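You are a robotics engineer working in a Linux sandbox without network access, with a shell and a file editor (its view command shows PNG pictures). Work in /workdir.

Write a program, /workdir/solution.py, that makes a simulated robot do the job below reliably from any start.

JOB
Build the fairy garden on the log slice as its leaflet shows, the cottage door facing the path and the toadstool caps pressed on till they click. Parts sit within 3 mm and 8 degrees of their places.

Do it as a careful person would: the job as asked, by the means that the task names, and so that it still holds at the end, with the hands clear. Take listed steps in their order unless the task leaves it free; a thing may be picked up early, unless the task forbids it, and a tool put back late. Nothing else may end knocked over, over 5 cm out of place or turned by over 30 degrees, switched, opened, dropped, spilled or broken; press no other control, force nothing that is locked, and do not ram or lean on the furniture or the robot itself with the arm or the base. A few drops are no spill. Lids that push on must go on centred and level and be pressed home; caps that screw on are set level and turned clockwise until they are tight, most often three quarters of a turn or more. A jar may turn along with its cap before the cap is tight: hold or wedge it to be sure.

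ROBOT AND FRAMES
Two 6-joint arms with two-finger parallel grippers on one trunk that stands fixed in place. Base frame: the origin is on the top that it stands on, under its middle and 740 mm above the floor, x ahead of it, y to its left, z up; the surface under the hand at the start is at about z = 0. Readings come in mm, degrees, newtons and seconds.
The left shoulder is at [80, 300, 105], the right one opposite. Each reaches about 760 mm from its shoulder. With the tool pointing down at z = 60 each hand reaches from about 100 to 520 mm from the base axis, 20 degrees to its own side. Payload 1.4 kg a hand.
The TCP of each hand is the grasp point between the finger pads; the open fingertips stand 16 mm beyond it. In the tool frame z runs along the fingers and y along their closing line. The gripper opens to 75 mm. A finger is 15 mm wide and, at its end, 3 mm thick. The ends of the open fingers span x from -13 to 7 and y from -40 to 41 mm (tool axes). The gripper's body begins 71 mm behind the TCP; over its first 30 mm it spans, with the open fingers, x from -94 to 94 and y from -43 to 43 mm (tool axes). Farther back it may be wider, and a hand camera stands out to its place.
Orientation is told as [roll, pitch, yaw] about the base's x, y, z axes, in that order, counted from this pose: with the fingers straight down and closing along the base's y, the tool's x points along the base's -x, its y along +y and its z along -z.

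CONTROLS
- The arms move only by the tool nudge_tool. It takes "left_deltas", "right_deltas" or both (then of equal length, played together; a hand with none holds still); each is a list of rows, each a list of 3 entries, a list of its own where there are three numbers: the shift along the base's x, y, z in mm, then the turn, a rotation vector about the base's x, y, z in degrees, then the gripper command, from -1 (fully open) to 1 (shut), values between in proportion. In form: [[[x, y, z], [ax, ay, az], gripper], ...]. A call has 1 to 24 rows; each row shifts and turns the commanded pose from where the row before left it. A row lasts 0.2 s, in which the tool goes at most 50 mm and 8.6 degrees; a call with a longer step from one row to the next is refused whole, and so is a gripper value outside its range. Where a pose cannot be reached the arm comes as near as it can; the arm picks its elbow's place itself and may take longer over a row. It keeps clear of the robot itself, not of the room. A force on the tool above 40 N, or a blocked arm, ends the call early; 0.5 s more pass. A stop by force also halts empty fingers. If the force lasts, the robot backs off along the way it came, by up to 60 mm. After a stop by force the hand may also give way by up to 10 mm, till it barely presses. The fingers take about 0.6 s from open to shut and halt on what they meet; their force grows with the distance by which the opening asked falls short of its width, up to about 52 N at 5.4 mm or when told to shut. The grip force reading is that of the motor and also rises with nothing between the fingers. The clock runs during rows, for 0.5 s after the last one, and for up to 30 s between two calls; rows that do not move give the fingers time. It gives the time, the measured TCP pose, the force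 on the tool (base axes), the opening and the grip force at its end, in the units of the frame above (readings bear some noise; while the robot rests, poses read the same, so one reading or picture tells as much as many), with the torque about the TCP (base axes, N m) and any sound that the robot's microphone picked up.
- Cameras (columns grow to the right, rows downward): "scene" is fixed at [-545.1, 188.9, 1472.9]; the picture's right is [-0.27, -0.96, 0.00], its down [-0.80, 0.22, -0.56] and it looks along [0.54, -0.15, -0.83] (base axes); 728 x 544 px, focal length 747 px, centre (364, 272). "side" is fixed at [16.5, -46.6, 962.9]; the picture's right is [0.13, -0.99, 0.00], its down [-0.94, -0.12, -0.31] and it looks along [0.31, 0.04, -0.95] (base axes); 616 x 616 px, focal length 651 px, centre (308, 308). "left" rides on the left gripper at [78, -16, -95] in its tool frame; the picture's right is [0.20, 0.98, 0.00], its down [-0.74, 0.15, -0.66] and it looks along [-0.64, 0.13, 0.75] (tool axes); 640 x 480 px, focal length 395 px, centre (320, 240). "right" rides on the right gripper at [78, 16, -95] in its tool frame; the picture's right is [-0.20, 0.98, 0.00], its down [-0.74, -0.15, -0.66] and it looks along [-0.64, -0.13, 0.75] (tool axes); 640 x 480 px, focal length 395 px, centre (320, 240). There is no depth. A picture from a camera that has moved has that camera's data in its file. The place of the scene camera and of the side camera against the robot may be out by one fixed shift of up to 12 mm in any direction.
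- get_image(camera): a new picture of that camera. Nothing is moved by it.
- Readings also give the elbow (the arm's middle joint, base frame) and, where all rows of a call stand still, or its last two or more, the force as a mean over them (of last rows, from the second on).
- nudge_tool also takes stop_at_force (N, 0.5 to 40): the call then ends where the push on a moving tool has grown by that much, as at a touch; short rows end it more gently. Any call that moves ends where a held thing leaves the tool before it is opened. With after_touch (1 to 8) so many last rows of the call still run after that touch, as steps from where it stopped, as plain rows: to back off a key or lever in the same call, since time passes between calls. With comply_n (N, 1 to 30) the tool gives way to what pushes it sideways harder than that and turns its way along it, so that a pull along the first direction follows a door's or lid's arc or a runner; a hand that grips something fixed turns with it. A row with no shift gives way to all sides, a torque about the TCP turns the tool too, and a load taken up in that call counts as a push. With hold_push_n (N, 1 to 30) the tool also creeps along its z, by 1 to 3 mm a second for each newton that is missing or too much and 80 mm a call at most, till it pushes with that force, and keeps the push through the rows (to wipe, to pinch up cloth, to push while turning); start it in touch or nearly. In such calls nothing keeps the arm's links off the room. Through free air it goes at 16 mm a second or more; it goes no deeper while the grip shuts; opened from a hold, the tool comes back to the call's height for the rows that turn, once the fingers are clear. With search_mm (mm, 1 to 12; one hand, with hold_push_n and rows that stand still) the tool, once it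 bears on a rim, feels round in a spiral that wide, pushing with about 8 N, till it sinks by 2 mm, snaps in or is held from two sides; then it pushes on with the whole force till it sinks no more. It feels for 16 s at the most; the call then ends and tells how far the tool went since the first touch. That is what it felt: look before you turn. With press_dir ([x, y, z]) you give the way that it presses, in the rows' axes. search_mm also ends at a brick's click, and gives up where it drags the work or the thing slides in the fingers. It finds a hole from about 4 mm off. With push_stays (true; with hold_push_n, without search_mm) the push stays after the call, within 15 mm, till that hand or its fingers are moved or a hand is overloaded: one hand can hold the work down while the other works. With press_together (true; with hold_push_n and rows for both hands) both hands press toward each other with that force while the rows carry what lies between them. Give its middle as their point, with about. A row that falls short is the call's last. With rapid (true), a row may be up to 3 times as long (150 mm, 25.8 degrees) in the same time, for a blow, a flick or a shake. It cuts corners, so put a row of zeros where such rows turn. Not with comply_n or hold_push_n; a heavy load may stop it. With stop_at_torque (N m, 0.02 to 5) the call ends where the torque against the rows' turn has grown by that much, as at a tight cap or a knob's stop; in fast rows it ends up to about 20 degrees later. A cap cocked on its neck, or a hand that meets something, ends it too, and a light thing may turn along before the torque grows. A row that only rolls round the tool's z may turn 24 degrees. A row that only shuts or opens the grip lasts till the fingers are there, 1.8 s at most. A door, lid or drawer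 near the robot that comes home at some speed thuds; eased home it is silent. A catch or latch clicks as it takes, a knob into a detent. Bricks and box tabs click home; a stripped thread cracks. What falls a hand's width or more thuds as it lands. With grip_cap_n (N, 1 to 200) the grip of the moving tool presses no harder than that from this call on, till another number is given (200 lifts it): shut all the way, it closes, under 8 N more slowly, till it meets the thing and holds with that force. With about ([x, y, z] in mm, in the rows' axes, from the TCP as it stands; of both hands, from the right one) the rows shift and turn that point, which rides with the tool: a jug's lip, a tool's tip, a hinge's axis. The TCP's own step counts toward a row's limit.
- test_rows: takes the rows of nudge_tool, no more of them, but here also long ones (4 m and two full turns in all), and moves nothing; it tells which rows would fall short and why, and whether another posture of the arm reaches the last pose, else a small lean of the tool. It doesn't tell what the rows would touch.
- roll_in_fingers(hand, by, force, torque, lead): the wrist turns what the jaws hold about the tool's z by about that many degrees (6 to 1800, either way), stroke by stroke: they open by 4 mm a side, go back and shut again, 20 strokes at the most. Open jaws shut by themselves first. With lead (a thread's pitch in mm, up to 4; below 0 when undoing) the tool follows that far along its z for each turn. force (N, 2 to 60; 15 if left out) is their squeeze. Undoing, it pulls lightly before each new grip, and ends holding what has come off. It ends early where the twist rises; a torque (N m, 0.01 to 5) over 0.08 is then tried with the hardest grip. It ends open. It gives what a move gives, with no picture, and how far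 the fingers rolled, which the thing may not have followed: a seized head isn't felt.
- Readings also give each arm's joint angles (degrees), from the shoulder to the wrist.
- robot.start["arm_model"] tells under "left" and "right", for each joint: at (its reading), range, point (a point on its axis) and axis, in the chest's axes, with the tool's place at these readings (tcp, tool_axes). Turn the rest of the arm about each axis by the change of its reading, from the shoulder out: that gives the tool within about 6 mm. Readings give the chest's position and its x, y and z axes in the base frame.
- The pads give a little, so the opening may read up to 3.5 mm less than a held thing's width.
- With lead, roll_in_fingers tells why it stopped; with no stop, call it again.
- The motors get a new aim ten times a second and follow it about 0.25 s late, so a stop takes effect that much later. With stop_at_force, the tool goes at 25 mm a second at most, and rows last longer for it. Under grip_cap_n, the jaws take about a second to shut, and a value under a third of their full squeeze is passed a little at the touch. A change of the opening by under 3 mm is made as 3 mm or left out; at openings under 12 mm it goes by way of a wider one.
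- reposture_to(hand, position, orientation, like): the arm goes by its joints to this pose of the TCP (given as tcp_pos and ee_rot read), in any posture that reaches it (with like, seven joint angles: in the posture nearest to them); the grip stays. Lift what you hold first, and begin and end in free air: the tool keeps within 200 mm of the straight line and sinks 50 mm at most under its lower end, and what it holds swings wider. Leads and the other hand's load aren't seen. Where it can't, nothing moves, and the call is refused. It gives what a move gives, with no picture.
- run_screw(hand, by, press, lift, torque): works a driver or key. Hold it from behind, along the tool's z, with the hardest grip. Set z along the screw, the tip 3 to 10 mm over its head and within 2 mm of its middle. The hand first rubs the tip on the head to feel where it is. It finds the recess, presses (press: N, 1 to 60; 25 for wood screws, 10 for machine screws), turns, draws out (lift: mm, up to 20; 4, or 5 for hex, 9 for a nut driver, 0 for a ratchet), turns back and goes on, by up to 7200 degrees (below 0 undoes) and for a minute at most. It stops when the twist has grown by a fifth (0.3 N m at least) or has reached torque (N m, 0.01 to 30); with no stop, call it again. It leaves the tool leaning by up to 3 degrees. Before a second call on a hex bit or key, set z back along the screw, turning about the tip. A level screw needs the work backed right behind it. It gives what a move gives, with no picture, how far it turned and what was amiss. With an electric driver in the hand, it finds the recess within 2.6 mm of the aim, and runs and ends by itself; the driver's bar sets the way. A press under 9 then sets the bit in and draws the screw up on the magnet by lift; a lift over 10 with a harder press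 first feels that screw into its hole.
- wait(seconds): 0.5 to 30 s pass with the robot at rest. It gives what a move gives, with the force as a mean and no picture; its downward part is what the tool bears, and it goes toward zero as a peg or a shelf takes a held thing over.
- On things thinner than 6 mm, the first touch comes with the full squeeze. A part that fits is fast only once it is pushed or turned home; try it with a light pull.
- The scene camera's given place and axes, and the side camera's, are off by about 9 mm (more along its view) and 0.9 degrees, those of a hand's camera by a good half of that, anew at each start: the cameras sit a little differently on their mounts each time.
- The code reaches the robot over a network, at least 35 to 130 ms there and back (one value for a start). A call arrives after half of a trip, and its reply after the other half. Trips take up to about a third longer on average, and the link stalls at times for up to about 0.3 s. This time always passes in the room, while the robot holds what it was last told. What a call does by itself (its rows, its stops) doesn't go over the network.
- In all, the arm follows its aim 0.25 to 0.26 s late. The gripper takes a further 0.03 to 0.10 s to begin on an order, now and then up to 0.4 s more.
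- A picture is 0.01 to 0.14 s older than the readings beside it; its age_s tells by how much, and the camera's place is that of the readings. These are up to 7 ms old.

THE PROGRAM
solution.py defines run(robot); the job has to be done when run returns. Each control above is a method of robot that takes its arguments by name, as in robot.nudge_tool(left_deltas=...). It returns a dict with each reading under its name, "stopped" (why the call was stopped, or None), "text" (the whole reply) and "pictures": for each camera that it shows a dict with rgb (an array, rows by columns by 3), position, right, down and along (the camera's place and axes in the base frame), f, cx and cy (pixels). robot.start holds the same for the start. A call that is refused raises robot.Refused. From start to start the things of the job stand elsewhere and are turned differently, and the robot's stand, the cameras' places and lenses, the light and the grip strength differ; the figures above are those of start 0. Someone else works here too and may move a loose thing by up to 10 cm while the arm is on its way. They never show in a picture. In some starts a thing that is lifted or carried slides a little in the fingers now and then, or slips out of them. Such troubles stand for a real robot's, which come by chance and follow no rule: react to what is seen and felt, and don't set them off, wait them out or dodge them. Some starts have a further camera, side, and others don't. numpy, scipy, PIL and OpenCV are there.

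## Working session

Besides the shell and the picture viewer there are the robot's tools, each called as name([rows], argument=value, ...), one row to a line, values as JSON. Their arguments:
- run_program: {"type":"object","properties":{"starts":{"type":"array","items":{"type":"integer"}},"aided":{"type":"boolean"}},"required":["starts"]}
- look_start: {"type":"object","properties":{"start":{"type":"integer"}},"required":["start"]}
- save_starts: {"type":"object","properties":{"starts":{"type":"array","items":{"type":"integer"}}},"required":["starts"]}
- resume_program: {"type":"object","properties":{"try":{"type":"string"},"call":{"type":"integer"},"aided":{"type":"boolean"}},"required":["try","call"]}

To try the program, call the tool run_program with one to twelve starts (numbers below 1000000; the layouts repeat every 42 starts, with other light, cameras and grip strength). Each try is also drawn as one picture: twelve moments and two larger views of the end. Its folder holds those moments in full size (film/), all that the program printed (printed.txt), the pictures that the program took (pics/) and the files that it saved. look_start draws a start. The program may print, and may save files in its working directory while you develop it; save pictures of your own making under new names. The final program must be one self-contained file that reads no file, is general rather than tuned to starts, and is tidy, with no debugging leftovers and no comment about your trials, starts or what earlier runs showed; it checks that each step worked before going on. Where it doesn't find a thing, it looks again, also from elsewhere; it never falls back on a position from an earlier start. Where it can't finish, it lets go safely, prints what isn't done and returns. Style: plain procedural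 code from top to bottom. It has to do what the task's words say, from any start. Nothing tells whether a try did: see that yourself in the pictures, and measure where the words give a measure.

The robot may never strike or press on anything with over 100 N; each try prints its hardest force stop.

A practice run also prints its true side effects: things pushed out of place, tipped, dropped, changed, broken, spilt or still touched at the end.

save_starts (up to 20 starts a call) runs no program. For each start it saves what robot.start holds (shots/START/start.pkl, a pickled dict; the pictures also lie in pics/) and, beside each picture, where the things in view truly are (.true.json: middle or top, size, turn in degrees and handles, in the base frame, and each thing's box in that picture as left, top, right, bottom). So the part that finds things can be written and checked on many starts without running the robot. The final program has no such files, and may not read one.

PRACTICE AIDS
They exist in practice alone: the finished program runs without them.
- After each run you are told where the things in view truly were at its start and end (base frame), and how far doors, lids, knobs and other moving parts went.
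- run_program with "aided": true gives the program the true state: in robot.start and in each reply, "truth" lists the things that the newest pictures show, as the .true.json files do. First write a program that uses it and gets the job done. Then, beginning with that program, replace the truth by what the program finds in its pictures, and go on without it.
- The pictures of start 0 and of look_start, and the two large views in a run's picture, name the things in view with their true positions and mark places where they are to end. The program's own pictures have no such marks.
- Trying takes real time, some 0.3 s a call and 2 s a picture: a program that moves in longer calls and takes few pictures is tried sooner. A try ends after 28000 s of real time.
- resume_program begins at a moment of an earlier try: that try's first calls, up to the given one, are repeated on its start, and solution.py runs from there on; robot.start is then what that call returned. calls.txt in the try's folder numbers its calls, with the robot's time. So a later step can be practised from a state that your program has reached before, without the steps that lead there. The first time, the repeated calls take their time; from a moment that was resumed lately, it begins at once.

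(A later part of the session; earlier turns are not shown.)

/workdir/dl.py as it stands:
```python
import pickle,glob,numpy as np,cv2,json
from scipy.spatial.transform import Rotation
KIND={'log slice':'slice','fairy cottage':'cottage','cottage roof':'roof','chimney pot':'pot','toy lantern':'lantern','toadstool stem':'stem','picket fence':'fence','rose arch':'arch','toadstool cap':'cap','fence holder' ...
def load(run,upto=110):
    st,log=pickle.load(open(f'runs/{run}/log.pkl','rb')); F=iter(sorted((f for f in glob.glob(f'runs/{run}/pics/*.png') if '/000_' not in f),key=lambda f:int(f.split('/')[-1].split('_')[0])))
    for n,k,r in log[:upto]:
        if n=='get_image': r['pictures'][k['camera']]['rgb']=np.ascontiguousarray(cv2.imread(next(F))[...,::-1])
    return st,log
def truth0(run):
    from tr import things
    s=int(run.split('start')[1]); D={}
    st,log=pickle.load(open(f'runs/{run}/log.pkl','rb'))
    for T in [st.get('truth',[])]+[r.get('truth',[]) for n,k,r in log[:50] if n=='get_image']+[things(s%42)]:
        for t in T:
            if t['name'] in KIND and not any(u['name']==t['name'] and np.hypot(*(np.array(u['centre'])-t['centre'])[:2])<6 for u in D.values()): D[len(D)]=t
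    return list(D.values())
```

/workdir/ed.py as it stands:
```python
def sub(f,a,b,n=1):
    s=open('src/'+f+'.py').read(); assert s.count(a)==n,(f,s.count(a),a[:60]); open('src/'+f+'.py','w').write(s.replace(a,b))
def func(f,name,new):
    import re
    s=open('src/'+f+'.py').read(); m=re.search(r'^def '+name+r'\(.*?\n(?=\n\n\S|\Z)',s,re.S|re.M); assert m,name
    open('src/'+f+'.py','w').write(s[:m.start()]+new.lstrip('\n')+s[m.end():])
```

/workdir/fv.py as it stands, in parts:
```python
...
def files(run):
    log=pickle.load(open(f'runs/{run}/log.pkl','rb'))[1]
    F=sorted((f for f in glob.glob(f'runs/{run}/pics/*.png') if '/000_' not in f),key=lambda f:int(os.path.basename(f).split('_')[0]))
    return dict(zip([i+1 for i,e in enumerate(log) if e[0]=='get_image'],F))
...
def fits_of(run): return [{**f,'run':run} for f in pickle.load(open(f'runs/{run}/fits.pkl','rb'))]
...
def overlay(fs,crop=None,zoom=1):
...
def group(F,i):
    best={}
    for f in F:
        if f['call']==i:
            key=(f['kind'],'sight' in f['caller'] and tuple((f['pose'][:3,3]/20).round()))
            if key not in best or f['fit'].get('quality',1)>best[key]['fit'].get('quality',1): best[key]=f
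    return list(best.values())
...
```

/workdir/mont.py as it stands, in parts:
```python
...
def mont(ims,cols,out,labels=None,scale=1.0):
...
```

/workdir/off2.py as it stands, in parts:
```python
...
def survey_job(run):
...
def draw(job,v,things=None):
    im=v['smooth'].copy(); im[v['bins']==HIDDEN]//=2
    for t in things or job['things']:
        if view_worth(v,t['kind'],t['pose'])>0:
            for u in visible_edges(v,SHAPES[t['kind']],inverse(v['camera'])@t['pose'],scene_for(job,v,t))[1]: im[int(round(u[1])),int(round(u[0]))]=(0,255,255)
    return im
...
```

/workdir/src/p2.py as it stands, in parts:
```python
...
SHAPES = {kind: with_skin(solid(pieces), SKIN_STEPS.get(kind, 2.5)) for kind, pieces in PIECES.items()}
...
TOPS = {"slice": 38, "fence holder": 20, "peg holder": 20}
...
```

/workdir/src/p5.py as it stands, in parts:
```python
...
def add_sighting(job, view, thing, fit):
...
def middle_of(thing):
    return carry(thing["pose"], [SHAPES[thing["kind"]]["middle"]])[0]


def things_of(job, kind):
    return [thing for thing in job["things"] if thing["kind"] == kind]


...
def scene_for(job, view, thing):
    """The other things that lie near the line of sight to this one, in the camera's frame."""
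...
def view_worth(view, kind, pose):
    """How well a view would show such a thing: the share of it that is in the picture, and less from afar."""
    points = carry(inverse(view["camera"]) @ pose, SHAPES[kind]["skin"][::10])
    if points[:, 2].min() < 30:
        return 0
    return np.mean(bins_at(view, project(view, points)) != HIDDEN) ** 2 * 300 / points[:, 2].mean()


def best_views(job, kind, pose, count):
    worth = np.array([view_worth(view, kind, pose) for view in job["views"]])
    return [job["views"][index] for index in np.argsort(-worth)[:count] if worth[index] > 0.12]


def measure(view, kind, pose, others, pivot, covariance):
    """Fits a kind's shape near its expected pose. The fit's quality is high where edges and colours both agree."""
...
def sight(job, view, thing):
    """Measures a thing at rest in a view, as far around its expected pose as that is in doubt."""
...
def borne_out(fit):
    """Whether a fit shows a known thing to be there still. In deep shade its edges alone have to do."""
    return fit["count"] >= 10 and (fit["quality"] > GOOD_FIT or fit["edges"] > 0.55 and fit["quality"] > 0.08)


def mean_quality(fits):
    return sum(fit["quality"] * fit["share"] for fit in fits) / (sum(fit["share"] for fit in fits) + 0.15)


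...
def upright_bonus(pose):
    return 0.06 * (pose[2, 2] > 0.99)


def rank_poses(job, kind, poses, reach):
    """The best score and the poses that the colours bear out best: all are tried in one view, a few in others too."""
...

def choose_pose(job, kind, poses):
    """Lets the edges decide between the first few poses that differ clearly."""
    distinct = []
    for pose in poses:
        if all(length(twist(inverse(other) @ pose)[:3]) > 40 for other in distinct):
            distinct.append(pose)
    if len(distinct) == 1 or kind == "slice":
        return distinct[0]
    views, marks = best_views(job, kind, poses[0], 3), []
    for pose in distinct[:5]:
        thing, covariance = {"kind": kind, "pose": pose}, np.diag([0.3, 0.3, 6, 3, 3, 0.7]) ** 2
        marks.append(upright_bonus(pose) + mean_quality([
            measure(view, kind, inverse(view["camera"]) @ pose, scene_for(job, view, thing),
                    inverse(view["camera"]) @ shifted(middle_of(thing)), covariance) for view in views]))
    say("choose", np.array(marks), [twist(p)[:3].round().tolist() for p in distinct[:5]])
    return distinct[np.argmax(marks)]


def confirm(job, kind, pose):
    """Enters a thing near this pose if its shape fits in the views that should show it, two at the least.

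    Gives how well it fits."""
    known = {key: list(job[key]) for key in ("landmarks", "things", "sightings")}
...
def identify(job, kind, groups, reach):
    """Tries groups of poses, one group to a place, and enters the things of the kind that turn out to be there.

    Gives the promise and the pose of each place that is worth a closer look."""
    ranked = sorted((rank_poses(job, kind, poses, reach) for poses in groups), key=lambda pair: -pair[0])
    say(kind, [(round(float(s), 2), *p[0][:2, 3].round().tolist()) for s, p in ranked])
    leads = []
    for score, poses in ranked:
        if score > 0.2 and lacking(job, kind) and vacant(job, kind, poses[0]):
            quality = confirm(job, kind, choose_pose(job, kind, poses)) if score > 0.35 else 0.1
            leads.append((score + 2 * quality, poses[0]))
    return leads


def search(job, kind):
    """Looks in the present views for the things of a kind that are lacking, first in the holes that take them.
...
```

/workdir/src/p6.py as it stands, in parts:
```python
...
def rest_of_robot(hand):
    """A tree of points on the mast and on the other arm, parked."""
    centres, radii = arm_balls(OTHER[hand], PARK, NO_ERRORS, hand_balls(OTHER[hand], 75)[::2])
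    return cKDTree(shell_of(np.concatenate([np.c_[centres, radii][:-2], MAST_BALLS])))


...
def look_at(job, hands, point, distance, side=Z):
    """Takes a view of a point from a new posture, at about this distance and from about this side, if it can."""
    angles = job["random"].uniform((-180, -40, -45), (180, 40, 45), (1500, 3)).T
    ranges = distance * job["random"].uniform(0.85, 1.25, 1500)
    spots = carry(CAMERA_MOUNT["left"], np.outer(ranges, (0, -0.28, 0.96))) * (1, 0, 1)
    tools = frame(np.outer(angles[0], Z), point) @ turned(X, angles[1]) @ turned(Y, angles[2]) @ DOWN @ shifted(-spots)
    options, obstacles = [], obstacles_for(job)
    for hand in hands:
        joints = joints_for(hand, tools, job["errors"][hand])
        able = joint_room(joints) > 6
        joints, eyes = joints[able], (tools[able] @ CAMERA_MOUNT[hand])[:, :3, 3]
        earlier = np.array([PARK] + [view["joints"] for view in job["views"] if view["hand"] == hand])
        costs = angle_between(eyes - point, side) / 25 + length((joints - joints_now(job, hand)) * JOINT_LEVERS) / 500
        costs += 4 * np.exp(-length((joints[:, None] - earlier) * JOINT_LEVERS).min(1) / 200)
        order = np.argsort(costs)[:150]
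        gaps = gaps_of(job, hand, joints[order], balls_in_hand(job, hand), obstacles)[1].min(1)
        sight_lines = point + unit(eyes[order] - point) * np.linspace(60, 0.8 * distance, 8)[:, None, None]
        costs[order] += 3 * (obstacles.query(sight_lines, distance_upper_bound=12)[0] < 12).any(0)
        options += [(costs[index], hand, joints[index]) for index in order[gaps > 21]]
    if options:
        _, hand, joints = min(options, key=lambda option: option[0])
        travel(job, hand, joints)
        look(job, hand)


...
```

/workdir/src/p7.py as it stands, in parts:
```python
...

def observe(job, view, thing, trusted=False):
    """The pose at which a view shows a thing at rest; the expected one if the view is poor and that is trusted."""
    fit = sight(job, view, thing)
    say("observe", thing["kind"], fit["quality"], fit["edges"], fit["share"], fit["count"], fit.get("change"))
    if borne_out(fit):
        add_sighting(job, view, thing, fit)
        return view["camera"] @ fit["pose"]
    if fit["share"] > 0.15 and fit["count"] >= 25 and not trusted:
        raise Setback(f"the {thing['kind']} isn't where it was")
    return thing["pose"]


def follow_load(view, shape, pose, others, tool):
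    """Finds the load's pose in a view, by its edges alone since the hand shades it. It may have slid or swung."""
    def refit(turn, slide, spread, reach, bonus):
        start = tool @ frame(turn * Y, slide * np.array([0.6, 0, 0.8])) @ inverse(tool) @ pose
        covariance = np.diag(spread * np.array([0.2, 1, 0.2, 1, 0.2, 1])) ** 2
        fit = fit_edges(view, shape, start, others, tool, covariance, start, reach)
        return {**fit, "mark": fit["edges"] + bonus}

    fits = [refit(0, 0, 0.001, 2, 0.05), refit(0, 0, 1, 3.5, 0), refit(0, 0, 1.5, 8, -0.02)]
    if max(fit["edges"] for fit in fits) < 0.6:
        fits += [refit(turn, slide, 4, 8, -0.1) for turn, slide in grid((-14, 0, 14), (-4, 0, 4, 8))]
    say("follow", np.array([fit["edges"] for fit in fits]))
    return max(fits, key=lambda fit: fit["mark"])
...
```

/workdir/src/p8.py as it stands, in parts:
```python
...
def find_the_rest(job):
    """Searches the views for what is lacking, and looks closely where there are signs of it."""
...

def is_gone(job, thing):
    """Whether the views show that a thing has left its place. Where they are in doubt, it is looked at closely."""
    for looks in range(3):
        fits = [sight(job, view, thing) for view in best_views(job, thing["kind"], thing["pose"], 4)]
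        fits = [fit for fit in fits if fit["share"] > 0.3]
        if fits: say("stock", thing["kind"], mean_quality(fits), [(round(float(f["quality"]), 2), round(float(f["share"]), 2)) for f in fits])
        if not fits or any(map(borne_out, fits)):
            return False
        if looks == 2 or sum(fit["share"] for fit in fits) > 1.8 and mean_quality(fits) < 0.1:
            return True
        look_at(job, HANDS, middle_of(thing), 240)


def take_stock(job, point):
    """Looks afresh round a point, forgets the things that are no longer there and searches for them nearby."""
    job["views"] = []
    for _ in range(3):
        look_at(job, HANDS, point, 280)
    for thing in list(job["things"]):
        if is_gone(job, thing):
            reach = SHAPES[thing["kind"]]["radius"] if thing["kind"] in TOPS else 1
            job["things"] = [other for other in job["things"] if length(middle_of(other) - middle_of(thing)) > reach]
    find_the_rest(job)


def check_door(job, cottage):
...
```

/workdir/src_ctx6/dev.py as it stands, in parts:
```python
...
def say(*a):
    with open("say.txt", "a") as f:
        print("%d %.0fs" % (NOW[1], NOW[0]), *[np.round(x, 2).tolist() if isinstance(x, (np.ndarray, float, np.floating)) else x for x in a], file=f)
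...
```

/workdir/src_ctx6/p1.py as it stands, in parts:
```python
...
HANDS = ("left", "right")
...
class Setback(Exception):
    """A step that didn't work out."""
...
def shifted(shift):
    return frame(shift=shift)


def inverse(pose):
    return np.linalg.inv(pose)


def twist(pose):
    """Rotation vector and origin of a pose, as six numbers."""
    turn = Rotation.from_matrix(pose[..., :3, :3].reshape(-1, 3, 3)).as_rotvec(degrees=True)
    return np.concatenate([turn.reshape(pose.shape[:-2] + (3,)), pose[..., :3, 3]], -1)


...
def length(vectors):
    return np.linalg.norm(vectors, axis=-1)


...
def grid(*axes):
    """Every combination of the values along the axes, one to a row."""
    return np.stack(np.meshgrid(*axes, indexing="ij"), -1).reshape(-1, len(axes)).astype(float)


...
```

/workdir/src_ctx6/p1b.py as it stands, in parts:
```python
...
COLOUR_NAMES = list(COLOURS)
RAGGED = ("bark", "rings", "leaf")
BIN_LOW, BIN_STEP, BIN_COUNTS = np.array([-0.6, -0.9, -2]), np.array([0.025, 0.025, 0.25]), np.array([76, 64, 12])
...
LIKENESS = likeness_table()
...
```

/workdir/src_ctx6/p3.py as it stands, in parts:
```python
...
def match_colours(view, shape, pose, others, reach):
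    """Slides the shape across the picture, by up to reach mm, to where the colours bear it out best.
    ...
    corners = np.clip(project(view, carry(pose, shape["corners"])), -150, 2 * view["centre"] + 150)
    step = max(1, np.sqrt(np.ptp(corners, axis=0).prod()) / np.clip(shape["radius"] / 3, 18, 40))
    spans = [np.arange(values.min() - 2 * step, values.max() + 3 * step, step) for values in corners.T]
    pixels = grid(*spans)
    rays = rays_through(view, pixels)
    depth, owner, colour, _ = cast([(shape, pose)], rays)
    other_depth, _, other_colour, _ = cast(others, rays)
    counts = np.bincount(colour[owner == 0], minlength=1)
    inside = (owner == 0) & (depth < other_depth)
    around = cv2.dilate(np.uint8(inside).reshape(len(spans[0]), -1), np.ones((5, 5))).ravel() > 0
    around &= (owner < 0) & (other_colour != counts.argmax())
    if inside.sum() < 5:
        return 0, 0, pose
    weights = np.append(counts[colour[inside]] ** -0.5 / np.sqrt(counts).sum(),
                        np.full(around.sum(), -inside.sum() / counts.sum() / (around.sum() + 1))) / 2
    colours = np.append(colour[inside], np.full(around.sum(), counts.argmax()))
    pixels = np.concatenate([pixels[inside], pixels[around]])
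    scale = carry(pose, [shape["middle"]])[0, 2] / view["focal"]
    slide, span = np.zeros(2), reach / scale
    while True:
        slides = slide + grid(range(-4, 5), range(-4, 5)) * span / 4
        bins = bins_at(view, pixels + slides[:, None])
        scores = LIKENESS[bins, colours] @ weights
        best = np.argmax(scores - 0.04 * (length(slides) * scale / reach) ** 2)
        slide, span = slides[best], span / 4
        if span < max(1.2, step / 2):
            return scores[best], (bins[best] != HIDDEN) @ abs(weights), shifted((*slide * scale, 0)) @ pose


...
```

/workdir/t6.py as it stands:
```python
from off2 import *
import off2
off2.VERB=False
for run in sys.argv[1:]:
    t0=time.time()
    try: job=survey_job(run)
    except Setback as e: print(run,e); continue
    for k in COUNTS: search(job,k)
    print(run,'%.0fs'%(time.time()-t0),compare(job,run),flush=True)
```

View /workdir/v/a.png

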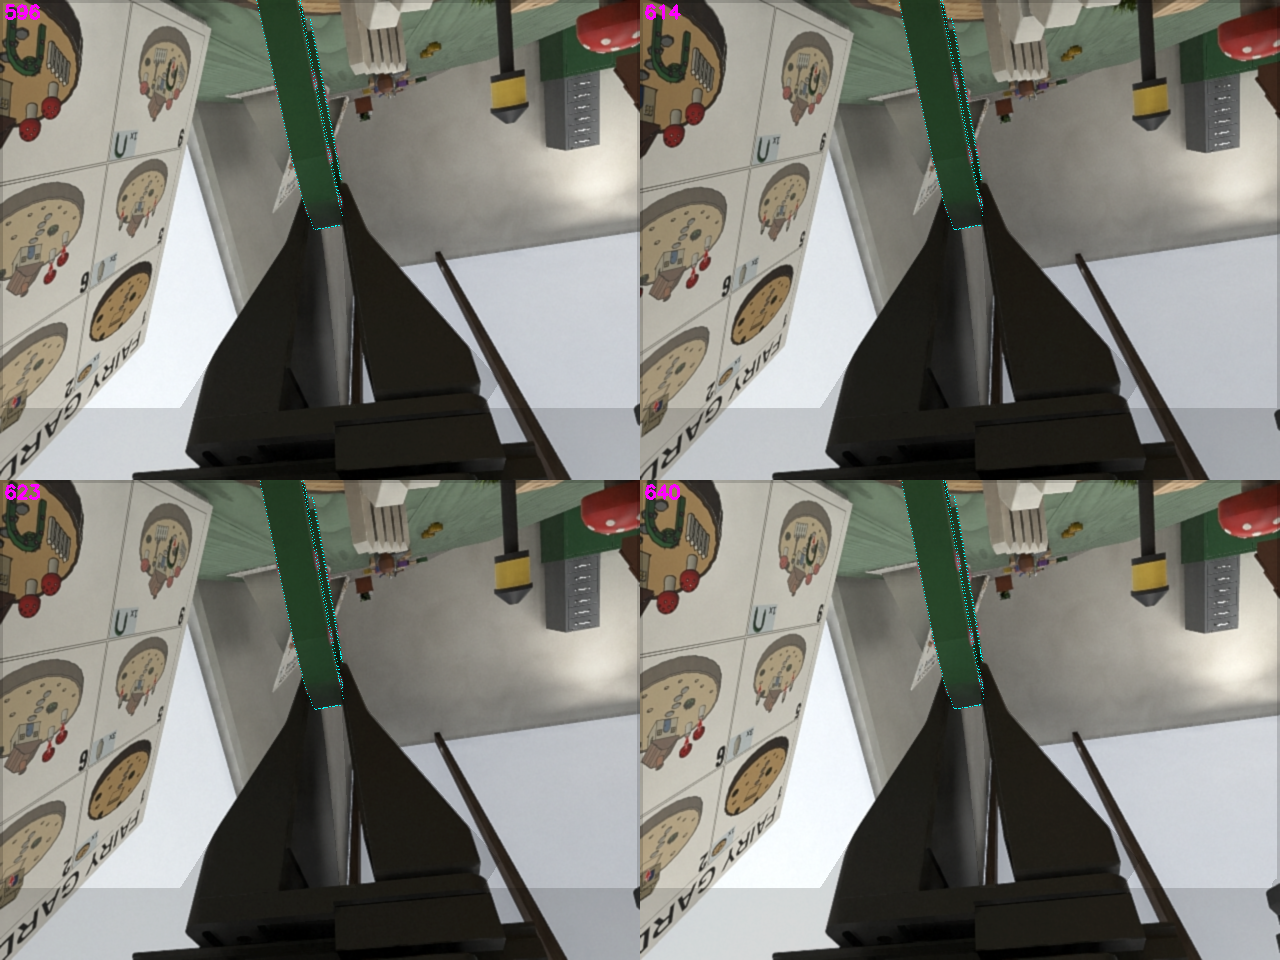

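```bash
cd /workdir && cut -c1-220 runs/018_start41/say.txt | awk '$1>=294 && $1<900' | grep -E "SETBACK|plan|====|gripped|seated|confirm stem|shove|found|observe stem|stock stem" | grep -v -E "confirm stem .* 0\.[01][0-9]* \[" | head -70; python3 - <<'E'
from fv import *
fl=files('018_start41'); print(sorted(fl)[:32])
E
```

```text
294 405s observe stem 0.45 0.5 0.97 185 [-0.12, -0.06, 1.61, -0.93, 0.4, 0.77]
294 405s ====== stem (76, 52, 27, 0)
372 516s confirm stem [-68.25, -52.98, 23.5] 0.39 [0.44]
372 516s confirm stem [317.62, -129.6, 46.0] 0.2 [0.2, 0.21, 0.38, 0.0, 0.0, 0.0, 0.17]
372 516s confirm stem [-68.24, -52.97, 23.5] 0.42 [0.49]
372 516s confirm stem [319.26, -124.14, 46.0] 0.24 [0.34, 0.3, 0.43, 0.0, 0.0, 0.0, 0.11]
378 533s found [('slice', [318.0, -127.0, 26.0]), ('fence holder', [562.0, -239.0, 10.0]), ('peg holder', [116.0, 10.0, 10.0]), ('cap', [140.0, 268.0, 10.0]), ('cap', [123.0, 111.0, 10.0]), ('cap', [267.0, 158.0, 10.0]),
378 533s ====== stem (76, 52, 27, 0)
378 533s plan [319.26, -124.14, 46.0] right 7.67 16 45.0 [0.0, 0.0, 0.0] True
384 550s observe stem 0.07 0.22 0.97 204 [0.04, -0.0, 2.66, 2.98, -4.4, -3.56]
384 550s SETBACK the stem isn't where it was
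409 607s stock stem 0.43 [(0.41, 1.0), (0.48, 0.99), (0.44, 0.99)]
409 607s stock stem 0.42 [(0.39, 1.0), (0.43, 1.0), (0.52, 0.98)]
409 607s stock stem 0.06 [(0.06, 1.0), (0.05, 1.0), (0.07, 1.0)]
409 607s confirm stem [308.01, -119.5, 61.5] 0.33 [0.4, 0.37, 0.27]
424 632s ====== stem (76, 52, 27, 0)
424 632s plan [308.0, -119.46, 61.5] right 4.01 16 -9.0 [0.0, 0.0, 0.0] True
431 645s observe stem 0.0 0 0 0 None
434 648s observe stem 0.0 0 0 0 None
436 651s gripped stem 16 0.0 [0.01, 0.42, 0.06, 0.33, 0.26, -0.81]
437 653s SETBACK the fingers didn't shut on the stem as they should
452 676s stock stem 0.44 [(0.48, 1.0), (0.47, 1.0), (0.42, 0.94)]
452 676s stock stem 0.38 [(0.46, 1.0), (0.37, 1.0), (0.37, 0.59)]
452 676s stock stem 0.24 [(0.13, 1.0), (0.24, 1.0), (0.39, 1.0)]
474 724s ====== stem (76, 52, 27, 0)
474 724s plan [307.96, -119.46, 61.5] right 6.18 15 -30.0 [0.0, 0.0, 0.0] True
479 743s observe stem 0.36 0.41 0.91 122 [-0.28, -0.17, 1.15, 0.95, 4.02, -1.02]
482 746s observe stem 0.24 0.3 1.0 150 [-0.42, 0.25, 0.25, 0.28, 4.19, -3.72]
482 746s SETBACK the stem isn't where it was
497 771s stock stem 0.44 [(0.54, 0.99), (0.48, 1.0), (0.35, 0.82)]
497 771s stock stem 0.38 [(0.39, 1.0), (0.4, 1.0), (0.47, 0.34)]
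497 771s stock stem 0.18 [(0.13, 1.0), (0.22, 1.0), (0.22, 1.0)]
502 780s stock stem 0.16 [(0.08, 0.99), (0.13, 1.0), (0.22, 1.0), (0.22, 1.0)]
509 795s stock stem 0.15 [(0.08, 0.99), (0.13, 1.0), (0.21, 1.0), (0.22, 1.0)]
509 795s confirm stem [529.87, -35.74, 8.0] 0.21 [0.28, 0.16]
514 801s confirm stem [695.05, -162.9, 8.0] 0.21 [0.26]
547 868s ====== stem (76, 52, 27, 0)
623 980s confirm stem [-68.79, -53.74, 23.5] 0.37 [0.42]
623 980s confirm stem [-68.77, -53.74, 23.5] 0.36 [0.42]
629 993s confirm stem [-68.86, -53.53, 23.5] 0.41 [0.46, 0.42]
650 1036s found [('slice', [318.0, -128.0, 26.0]), ('fence holder', [561.0, -239.0, 10.0]), ('peg holder', [116.0, 10.0, 10.0]), ('cap', [139.0, 267.0, 10.0]), ('cap', [122.0, 111.0, 10.0]), ('cap', [267.0, 157.0, 10.0])
650 1036s ====== stem (76, 52, 27, 0)
650 1036s plan [-68.86, -53.53, 23.5] right 3.97 16 5.89 [-11.0, 0.0, 0.0] True
660 1068s observe stem 0.61 0.7 1.0 195 [-0.09, 0.12, -1.47, 1.27, 0.97, 1.59]
663 1071s observe stem 0.55 0.6 0.99 218 [-0.26, 0.16, -0.56, 0.7, 0.59, 1.12]
665 1074s gripped stem 16 14.8 [-0.14, -0.14, -0.19, -0.31, -0.19, -0.04]
668 1077s ====== stem (76, 52, 27, 0)
668 1077s SETBACK the right arm found no free way
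669 1081s SETBACK the right arm found no free way
709 1129s stock stem 0.38 [(0.49, 0.5), (0.38, 0.98)]
709 1129s stock stem 0.49 [(0.55, 0.72), (0.53, 0.96)]
726 1160s ====== stem (76, 52, 27, 0)
748 1187s seated stem [0.16, -0.46, -0.48] -0.48 -0.46
752 1192s observe stem 0.52 0.57 0.98 179 [0.04, 0.2, 0.05, 0.25, -1.38, 1.12]
752 1192s ====== cap (-70, 60, 66, 0)
752 1192s plan [266.35, 157.48, 9.5] right 0.91 32 15.0 [0.0, 0.0, 0.0] True
762 1206s gripped cap 32 31.4 [-0.12, -0.21, -0.26, 0.23, -0.41, 1.16]
765 1209s ====== cap (-70, 60, 66, 0)
791 1238s ====== cap (-84, 6, 66, 0)
791 1238s plan [122.48, 110.79, 9.5] right 1.07 32 9.0 [0.0, 0.0, 0.0] True
803 1254s gripped cap 32 31.0 [0.01, 0.29, -0.08, -0.48, 0.11, 0.63]
806 1257s ====== cap (-84, 6, 66, 0)
829 1286s ====== cap (76, 52, 66, 0)
829 1286s plan [138.9, 267.4, 9.5] left 4.3 32 -18.0 [0.0, 0.0, 0.0] True
841 1303s gripped cap 32 31.4 [-0.01, -0.25, 0.03, -1.22, 0.48, 2.06]
844 1306s ====== cap (76, 52, 66, 0)
870 1335s ====== lantern (56, -6, 27, 0)
[8, 11, 14, 17, 20, 24, 27, 30, 33, 37, 41, 47, 50, 53, 56, 59, 62, 65, 68, 71, 74, 78, 84, 90, 97, 102, 110, 113, 118, 124, 127, 130]
```

```bash
cd /workdir && grep -E "^(7[89]|8[0-4]) .*travel" runs/018_start41/say.txt; python3 - <<'E'
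from fv import *
fl=files('018_start41')
F=fits_of('018_start41')
P=[f for f in F if f['kind']=='stem' and f['i']==409 and 'confirm' in f['caller'] and f['fit']['quality']>.25]
ims=[cv2.imread(fl[i])[...,::-1].copy() for i in (84,378,629)]+[overlay([f],160,3) for f in P[:3]]
ims=[cv2.resize(i,(640,480)) if i.shape[1]!=480 else np.pad(i,((0,0),(0,160),(0,0))) for i in ims]
mont(ims,3,'v/a.png',[84,378,629]+[f['call'] for f in P[:3]],.8)
E
```

```text
79 114s travel right [[-20.0, -35.0, 95.0, 80.0, 90.0, 0.0]]
81 146s travel left [[66.0, -1.0, 108.0, 75.0, 45.0, 68.0]]
```

View /workdir/v/a.png

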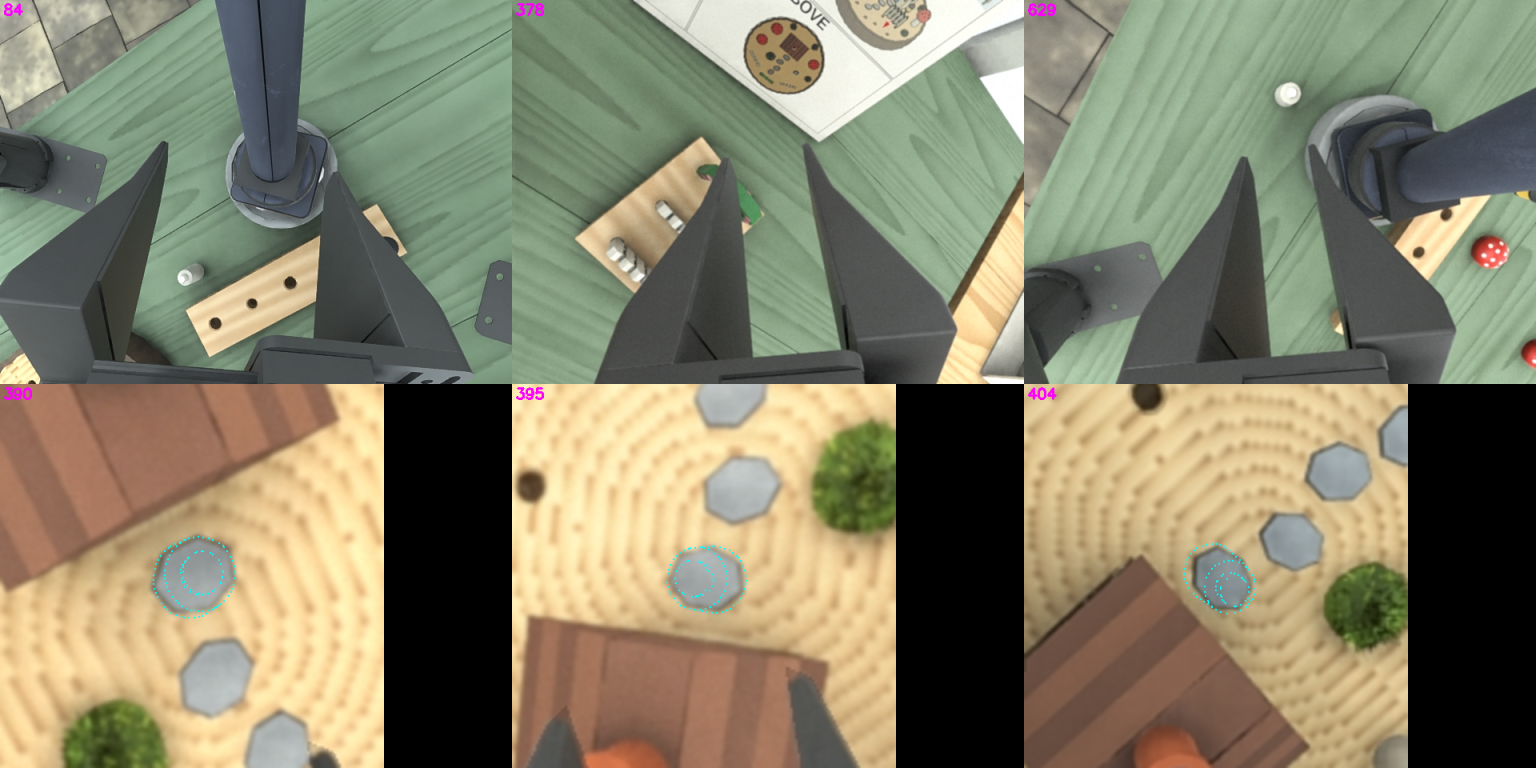

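```bash
cd /workdir && cut -c1-200 runs/018_start41/say.txt | awk '$1>=960 && $1<1260' | grep -E "SETBACK|plan|====|gripped|seated|confirm stem|shove|observe stem|stock stem|stock cap" | grep -v -E "confirm stem .* 0\.[01][0-9]* \[" | head -40; grep -h "stock stem" runs/01[78]_start*/say.txt | awk '$5<0.25' | cut -c1-120 | head -30
```

```text
969 1486s SETBACK a lantern wasn't found
988 1519s stock cap 0.43 [(0.46, 1.0), (0.47, 1.0)]
988 1519s stock cap 0.47 [(0.54, 1.0)]
988 1519s stock cap 0.61 [(0.76, 1.0), (0.68, 1.0), (0.48, 1.0)]
1002 1554s ====== lantern (56, -6, 27, 0)
1100 1706s SETBACK a lantern wasn't found
1120 1744s stock stem 0.05 [(0.07, 0.32)]
1126 1754s stock stem 0.05 [(0.07, 0.32)]
1132 1769s stock stem 0.05 [(0.07, 0.32)]
1132 1769s stock cap 0.43 [(0.42, 0.96), (0.43, 1.0), (0.46, 1.0), (0.47, 0.77)]
1132 1769s stock cap 0.6 [(0.78, 1.0), (0.76, 1.0), (0.44, 1.0), (0.47, 0.71)]
1132 1769s stock cap 0.55 [(0.47, 1.0), (0.67, 1.0), (0.59, 1.0)]
1146 1788s confirm stem [804.74, 287.34, 8.0] 0.2 [0.25]
1159 1819s ====== stem (-84, 6, 27, 0)
1250 1970s confirm stem [307.59, -120.95, 61.5] 0.2 [0.29, 0.02, 0.0, 0.0, 0.0, 0.18, 0.0, 0.0]
1257 1986s SETBACK a stem wasn't found
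248 389s stock stem 0.1 [(0.13, 0.51)]
957 722s stock stem 0.08 [(0.08, 1.0), (0.1, 1.0), (0.07, 1.0)]
984 796s stock stem -0.0 [(-0.0, 1.0)]
1281 1237s stock stem 0.22 [(0.25, 1.0)]
280 406s stock stem 0.07 [(0.01, 1.0), (0.1, 1.0), (0.11, 1.0)]
722 984s stock stem 0.06 [(0.12, 0.94), (0.0, 0.71)]
326 465s stock stem -0.0 [(-0.0, 1.0), (-0.0, 1.0), (-0.0, 1.0)]
409 607s stock stem 0.06 [(0.06, 1.0), (0.05, 1.0), (0.07, 1.0)]
452 676s stock stem 0.24 [(0.13, 1.0), (0.24, 1.0), (0.39, 1.0)]
497 771s stock stem 0.18 [(0.13, 1.0), (0.22, 1.0), (0.22, 1.0)]
502 780s stock stem 0.16 [(0.08, 0.99), (0.13, 1.0), (0.22, 1.0), (0.22, 1.0)]
509 795s stock stem 0.15 [(0.08, 0.99), (0.13, 1.0), (0.21, 1.0), (0.22, 1.0)]
1120 1744s stock stem 0.05 [(0.07, 0.32)]
1126 1754s stock stem 0.05 [(0.07, 0.32)]
1132 1769s stock stem 0.05 [(0.07, 0.32)]
```

```bash
cd /workdir && cp -r src src_ctx7 && (python3 t6.py 018_start41 018_start27 018_start16 018_start34 > v/before1.txt & python3 t6.py 018_start13 018_start17 018_start24 017_start0 > v/before2.txt; wait; cat v/before1.txt v/before2.txt)
```

```text
018_start41 21s ['gauge 4.3 0.63 err 2.6/30.0', 'MISS toy lantern [37.0, 93.0, 49.0]', 'MISS toadstool stem [-65.0, -55.0, 24.0]', 'OFF peg holder d30.0 tilt 0/0 dyaw 0 z 10']
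018_start27 the right fingers weren't found in their camera's pictures
018_start16 25s ['gauge 12.0 1.87 err 0.6/1.2']
018_start34 23s ['gauge 3.3 0.26 err 0.6/1.2']
018_start13 24s ['gauge 2.7 0.67 err 0.4/1.6']
018_start17 22s ['gauge 9.9 0.12 err 0.7/1.3']
018_start24 25s ['gauge 5.8 0.57 err 0.7/1.3']
017_start0 24s ['gauge 13.4 0.51 err 0.5/1.8']
```

```bash
cd /workdir && python3 - <<'E'
from ed import *
sub('p3','''    inside = (owner == 0) & (depth < other_depth)
''','''    inside = (owner == 0) & (depth < other_depth) & ((other_colour != STONE) | (colour != WHITE))
''')
sub('p3','''    slide, span = np.zeros(2), reach / scale
    while True:
        slides = slide + grid(range(-4, 5), range(-4, 5)) * span / 4
''','''    slide, span = np.zeros(2), reach / scale
    while True:
        slides = slide + grid(range(-4, 5), range(-4, 5)) * span / 4
''')
sub('p3','''        slide, span = slides[best], span / 4
        if span < max(1.2, step / 2):
''','''        slide, span = slides[best], span / 2
        if span < max(2.4, step):
''')
sub('p1b','''RAGGED =''','''STONE, WHITE = COLOUR_NAMES.index("stone"), COLOUR_NAMES.index("white")
RAGGED =''')
E
(python3 t6.py 018_start41 018_start27 018_start16 018_start34 > v/before1.txt & python3 t6.py 018_start13 018_start17 018_start24 017_start0 > v/before2.txt; wait; cat v/before1.txt v/before2.txt)
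```

```text
018_start41 27s ['gauge 4.1 0.65 err 2.7/30.3', 'MISS toy lantern [37.0, 93.0, 49.0]', 'MISS toadstool stem [-65.0, -55.0, 24.0]', 'OFF peg holder d30.3 tilt 0/0 dyaw 0 z 10']
018_start27 27s ['gauge 2.1 -0.39 err 0.6/1.6']
018_start16 31s ['gauge 11.8 1.86 err 0.5/1.1']
018_start34 29s ['gauge 3.0 0.27 err 0.5/1.1']
018_start13 29s ['gauge 3.5 0.70 err 0.4/1.4']
018_start17 26s ['gauge 9.9 0.11 err 0.7/1.4']
018_start24 30s ['gauge 5.5 0.57 err 0.7/1.3']
017_start0 31s ['gauge 13.8 0.57 err 0.5/2.0']
```

```bash
cd /workdir && cat > t5.py <<'E'
from off2 import *
import off2
off2.VERB=False
job=survey_job('018_start41')
for k in ('slice','fence holder','peg holder'): search(job,k)
t=things_of(job,'peg holder')[0]; kind=t['kind']
vs=best_views(job,kind,t['pose'],4)
for view in vs:
    others=scene_for(job,view,t)
    print([round(float(match_colours(view,SHAPES[kind],inverse(view['camera'])@t['pose']@shifted(d*X),others,.01)[0]),2) for d in range(-20,60,8)])
W=COLOUR_NAMES.index('wood')
mont([np.dstack([np.uint8((LIKENESS[v['bins'],W]+1)*127)]*3) for v in vs[:2]]+[draw(job,v,[t]) for v in vs[:2]],2,'v/a.png',range(4),1)
E
python3 t5.py
```

```text
[0.6, 0.63, 0.69, 0.72, 0.7, 0.71, 0.79, 0.77, 0.67, 0.63]
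[0.61, 0.66, 0.7, 0.75, 0.77, 0.79, 0.86, 0.83, 0.74, 0.71]
[0.63, 0.64, 0.64, 0.67, 0.66, 0.68, 0.73, 0.82, 0.72, 0.64]
[0.53, 0.57, 0.6, 0.6, 0.58, 0.58, 0.59, 0.5, 0.44, 0.43]
```

View /workdir/v/a.png

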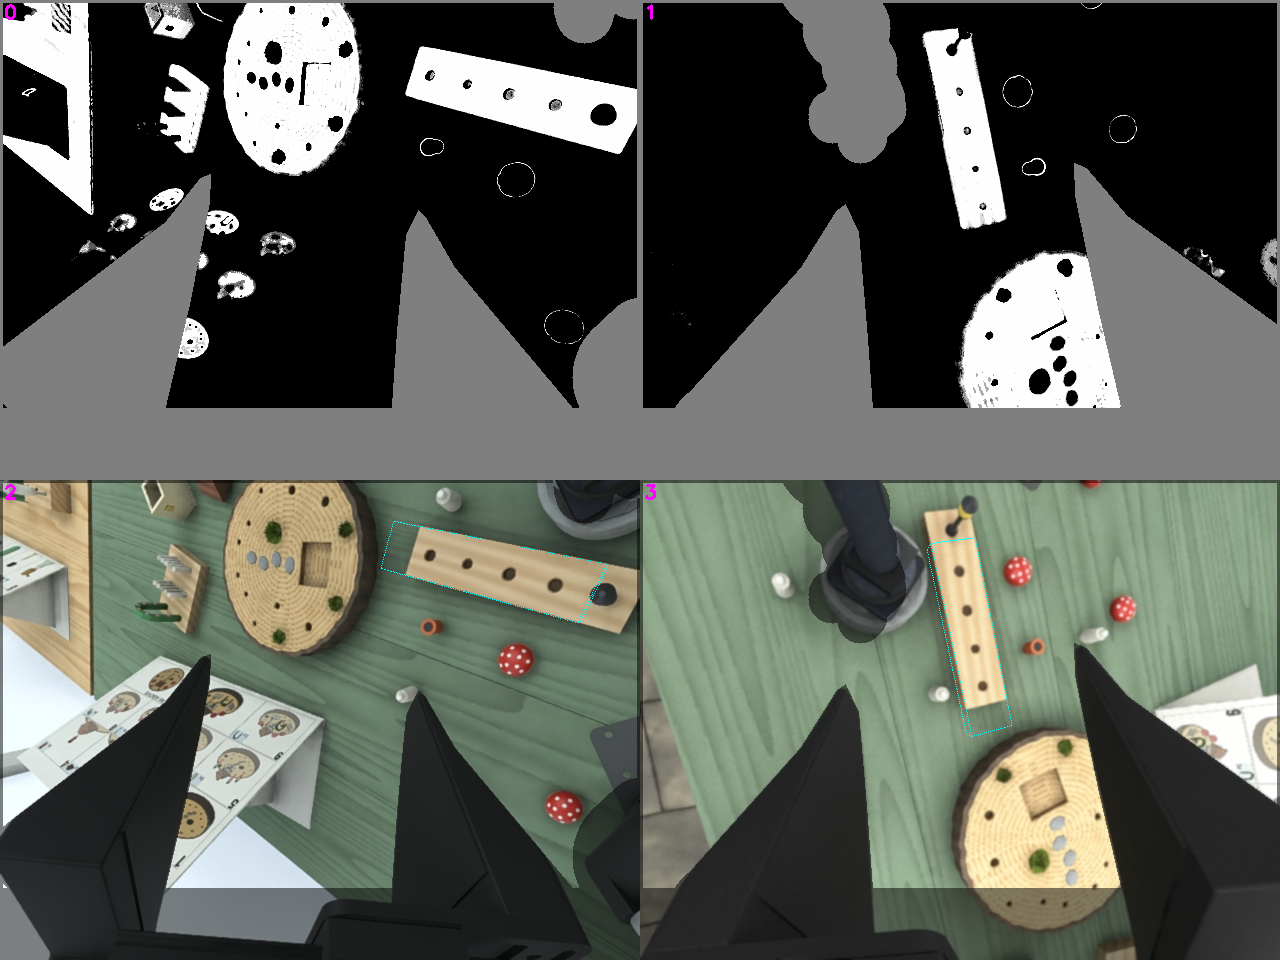

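```bash
cd /workdir && python3 - <<'E'
from ed import *
sub('p5','''            quality = confirm(job, kind, choose_pose(job, kind, poses)) if score > 0.35 else 0.1
''','''            quality = confirm(job, kind, choose_pose(job, kind, poses)) if score > 0.35 else 0.1
''')
func('p5','choose_pose','''
def choose_pose(job, kind, poses):
    """Lets the edges decide between the first few poses that differ clearly.

    A holder is also tried all along its length, since what stands in it can look like its end."""
    if kind in TOPS:
        return rank_poses(job, kind, poses[0] @ shifted(np.outer(range(-48, 49, 8), X)), 8)[1][0]
    distinct = []
    for pose in poses:
        if all(length(twist(inverse(other) @ pose)[:3]) > 40 for other in distinct):
            distinct.append(pose)
    if len(distinct) == 1:
        return distinct[0]
    views, marks = best_views(job, kind, poses[0], 3), []
    for pose in distinct[:5]:
        thing, covariance = {"kind": kind, "pose": pose}, np.diag([0.3, 0.3, 6, 3, 3, 0.7]) ** 2
        marks.append(upright_bonus(pose) + mean_quality([
            measure(view, kind, inverse(view["camera"]) @ pose, scene_for(job, view, thing),
                    inverse(view["camera"]) @ shifted(middle_of(thing)), covariance) for view in views]))
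    say("choose", np.array(marks), [twist(p)[:3].round().tolist() for p in distinct[:5]])
    return distinct[np.argmax(marks)]
''')
E
grep -h -A1 -E "s (fence|peg) holder \[\(" runs/01[578]_start*/say.txt | grep choose | awk '{ $1="";$2=""; print}' | python3 -c "
import sys,ast,re
n=0
for l in sys.stdin:
    m=ast.literal_eval(re.search(r'\[.*?\]',l).group()); n+=1
    if max(m)!=m[0]: print(l.strip())
print(n)"
```

```text
choose [0.17, 0.13, 0.19] [[0.0, 0.0, 126.0], [0.0, 0.0, 84.0], [0.0, 0.0, 24.0]]
56
```

```bash
cd /workdir && python3 - <<'E'
from ed import *
func('p5','choose_pose','''
def choose_pose(job, kind, poses):
    """Lets the edges decide between the first few poses that differ clearly.

    A holder is also tried all along its length, since what stands in it can look like its end."""
    if kind in TOPS:
        poses = rank_poses(job, kind, poses[0] @ shifted(np.outer(range(-48, 49, 8), X)), 8)[1][:1] + poses
    distinct = []
    for pose in poses:
        if all(length(twist(inverse(other) @ pose)[:3]) > 40 for other in distinct):
            distinct.append(pose)
    if len(distinct) == 1 or kind == "slice":
        return distinct[0]
    views, marks = best_views(job, kind, poses[0], 3), []
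    for pose in distinct[:5]:
        thing, covariance = {"kind": kind, "pose": pose}, np.diag([0.3, 0.3, 6, 3, 3, 0.7]) ** 2
        marks.append(upright_bonus(pose) + mean_quality([
            measure(view, kind, inverse(view["camera"]) @ pose, scene_for(job, view, thing),
                    inverse(view["camera"]) @ shifted(middle_of(thing)), covariance) for view in views]))
    say("choose", np.array(marks), [twist(p)[:3].round().tolist() for p in distinct[:5]])
    return distinct[np.argmax(marks)]
''')
sub('p6','''        costs[order] += 3 * (obstacles.query(sight_lines, distance_upper_bound=12)[0] < 12).any(0)
''','''        for tree, margin in ((obstacles, 12), (rest_of_robot(hand), 30)):
            costs[order] += 3 * (tree.query(sight_lines, distance_upper_bound=margin)[0] < margin).any(0)
''')
func('p7','observe','''
def observe(job, view, thing, trusted=False):
    """The pose at which a view shows a thing at rest.

    If the thing is hidden, or trusted and merely hard to make out, the things round it stand in for it."""
    fit = sight(job, view, thing)
    say("observe", thing["kind"], fit["quality"], fit["edges"], fit["share"], fit["count"], fit.get("change"))
    if borne_out(fit):
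        add_sighting(job, view, thing, fit)
        return view["camera"] @ fit["pose"]
    if fit["share"] * fit["count"] > 12 and not trusted:
        raise Setback(f"the {thing['kind']} isn't where it was")
    seen = []
    for other in job["things"]:
        if 0 < length(middle_of(other) - middle_of(thing)) < 150 and view_worth(view, other["kind"], other["pose"]):
            fit = sight(job, view, other)
            if borne_out(fit):
                add_sighting(job, view, other, fit)
                seen.append((other, fit))
    shifts = [fit["count"] * (middle_of({**other, "pose": view["camera"] @ fit["pose"]}) - middle_of(other))
              for other, fit in seen]
    say("stand-ins", [(other["kind"], fit["count"], round(fit["quality"], 2), (s / fit["count"]).round(1).tolist()) for (other, fit), s in zip(seen, shifts)])
    return shifted(sum(shifts, np.zeros(3)) / (20 + sum(fit["count"] for _, fit in seen))) @ thing["pose"]
''')
func('p8','is_gone','''
def is_gone(job, thing):
    """Whether the views show that a thing has left its place. Where they are in doubt, it is looked at closely."""
    for looks in range(3):
        fits = [sight(job, view, thing) for view in best_views(job, thing["kind"], thing["pose"], 4)]
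        fits = [fit for fit in fits if fit["share"] > 0.3]
        if fits: say("stock", thing["kind"], mean_quality(fits), [(round(float(f["quality"]), 2), round(float(f["share"]), 2)) for f in fits])
        if not fits or any(map(borne_out, fits)):
            return False
        if looks == 2 or sum(fit["share"] for fit in fits) > 1.8 and mean_quality(fits) < 0.1:
            return True
        look_at(job, HANDS, middle_of(thing), 240)


def bears_a_part(job, thing):
    offsets = np.array([middle_of(other) - middle_of(thing) for other in job["things"]])
    return thing["kind"] not in TOPS and ((length(offsets[:, :2]) < 5) & (offsets[:, 2] > 15)).any()
''')
func('p8','take_stock','''
def take_stock(job, point):
    """Looks afresh round a point, forgets the things that are no longer there and searches for them nearby."""
    job["views"] = []
    for _ in range(3):
        look_at(job, HANDS, point, 280)
    for thing in sorted(job["things"], key=lambda thing: -middle_of(thing)[2]):
        if not bears_a_part(job, thing) and is_gone(job, thing):
            reach = SHAPES[thing["kind"]]["radius"] if thing["kind"] in TOPS else 1
            job["things"] = [other for other in job["things"] if length(middle_of(other) - middle_of(thing)) > reach]
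    find_the_rest(job)
''')
E
(python3 t6.py 018_start41 018_start27 018_start16 018_start34 018_start1 018_start18 018_start21 018_start22 018_start30 > v/before1.txt & python3 t6.py 018_start13 018_start17 018_start24 017_start0 017_start{2,3,4,7,8} > v/before2.txt; wait; cat v/before1.txt v/before2.txt)
```

```text
018_start41 28s ['gauge 4.3 0.91 err 0.8/1.5', 'MISS toadstool stem [-65.0, -55.0, 24.0]']
018_start27 29s ['gauge 1.9 -0.41 err 0.6/1.7']
018_start16 34s ['gauge 11.9 1.87 err 0.6/1.2']
018_start34 29s ['gauge 3.0 0.27 err 0.6/1.1']
018_start1 25s ['gauge 4.8 0.29 err 0.5/1.2']
018_start18 29s ['gauge 1.1 0.12 err 0.8/1.4']
018_start21 28s ['gauge 2.2 0.14 err 0.5/0.9', 'FALSE fence holder [359.   8.  10.]', 'OFF cottage d0.8 tilt 0/0 dyaw -179 z 30']
018_start22 32s ['gauge 10.2 0.37 err 0.5/1.3', 'MISS toadstool stem [201.0, 64.0, 8.0]']
018_start30 25s ['gauge 16.3 0.92 err 0.8/2.2', 'OFF cottage d1.1 tilt 0/0 dyaw 179 z 30']
018_start13 31s ['gauge 3.0 0.69 err 0.4/1.6']
018_start17 30s ['gauge 9.9 0.12 err 0.7/1.4']
018_start24 33s ['gauge 5.7 0.56 err 0.6/1.2']
017_start0 34s ['gauge 13.6 0.58 err 0.3/2.0', 'MISS picket fence [579.0, -211.0, 31.0]']
017_start2 30s ['gauge 1.9 0.24 err 0.6/1.3']
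017_start3 32s ['gauge 7.2 0.46 err 0.9/2.2']
017_start4 33s ['gauge 12.4 1.84 err 0.8/1.4', 'MISS toadstool stem [166.0, 374.0, 8.0]']
017_start7 32s ['gauge 3.6 -1.13 err 0.8/1.5', 'MISS toadstool stem [382.0, 160.0, 24.0]', 'OFF cottage d1.2 tilt 0/0 dyaw -179 z 30']
017_start8 30s ['gauge 4.6 0.27 err 0.6/1.2']
```

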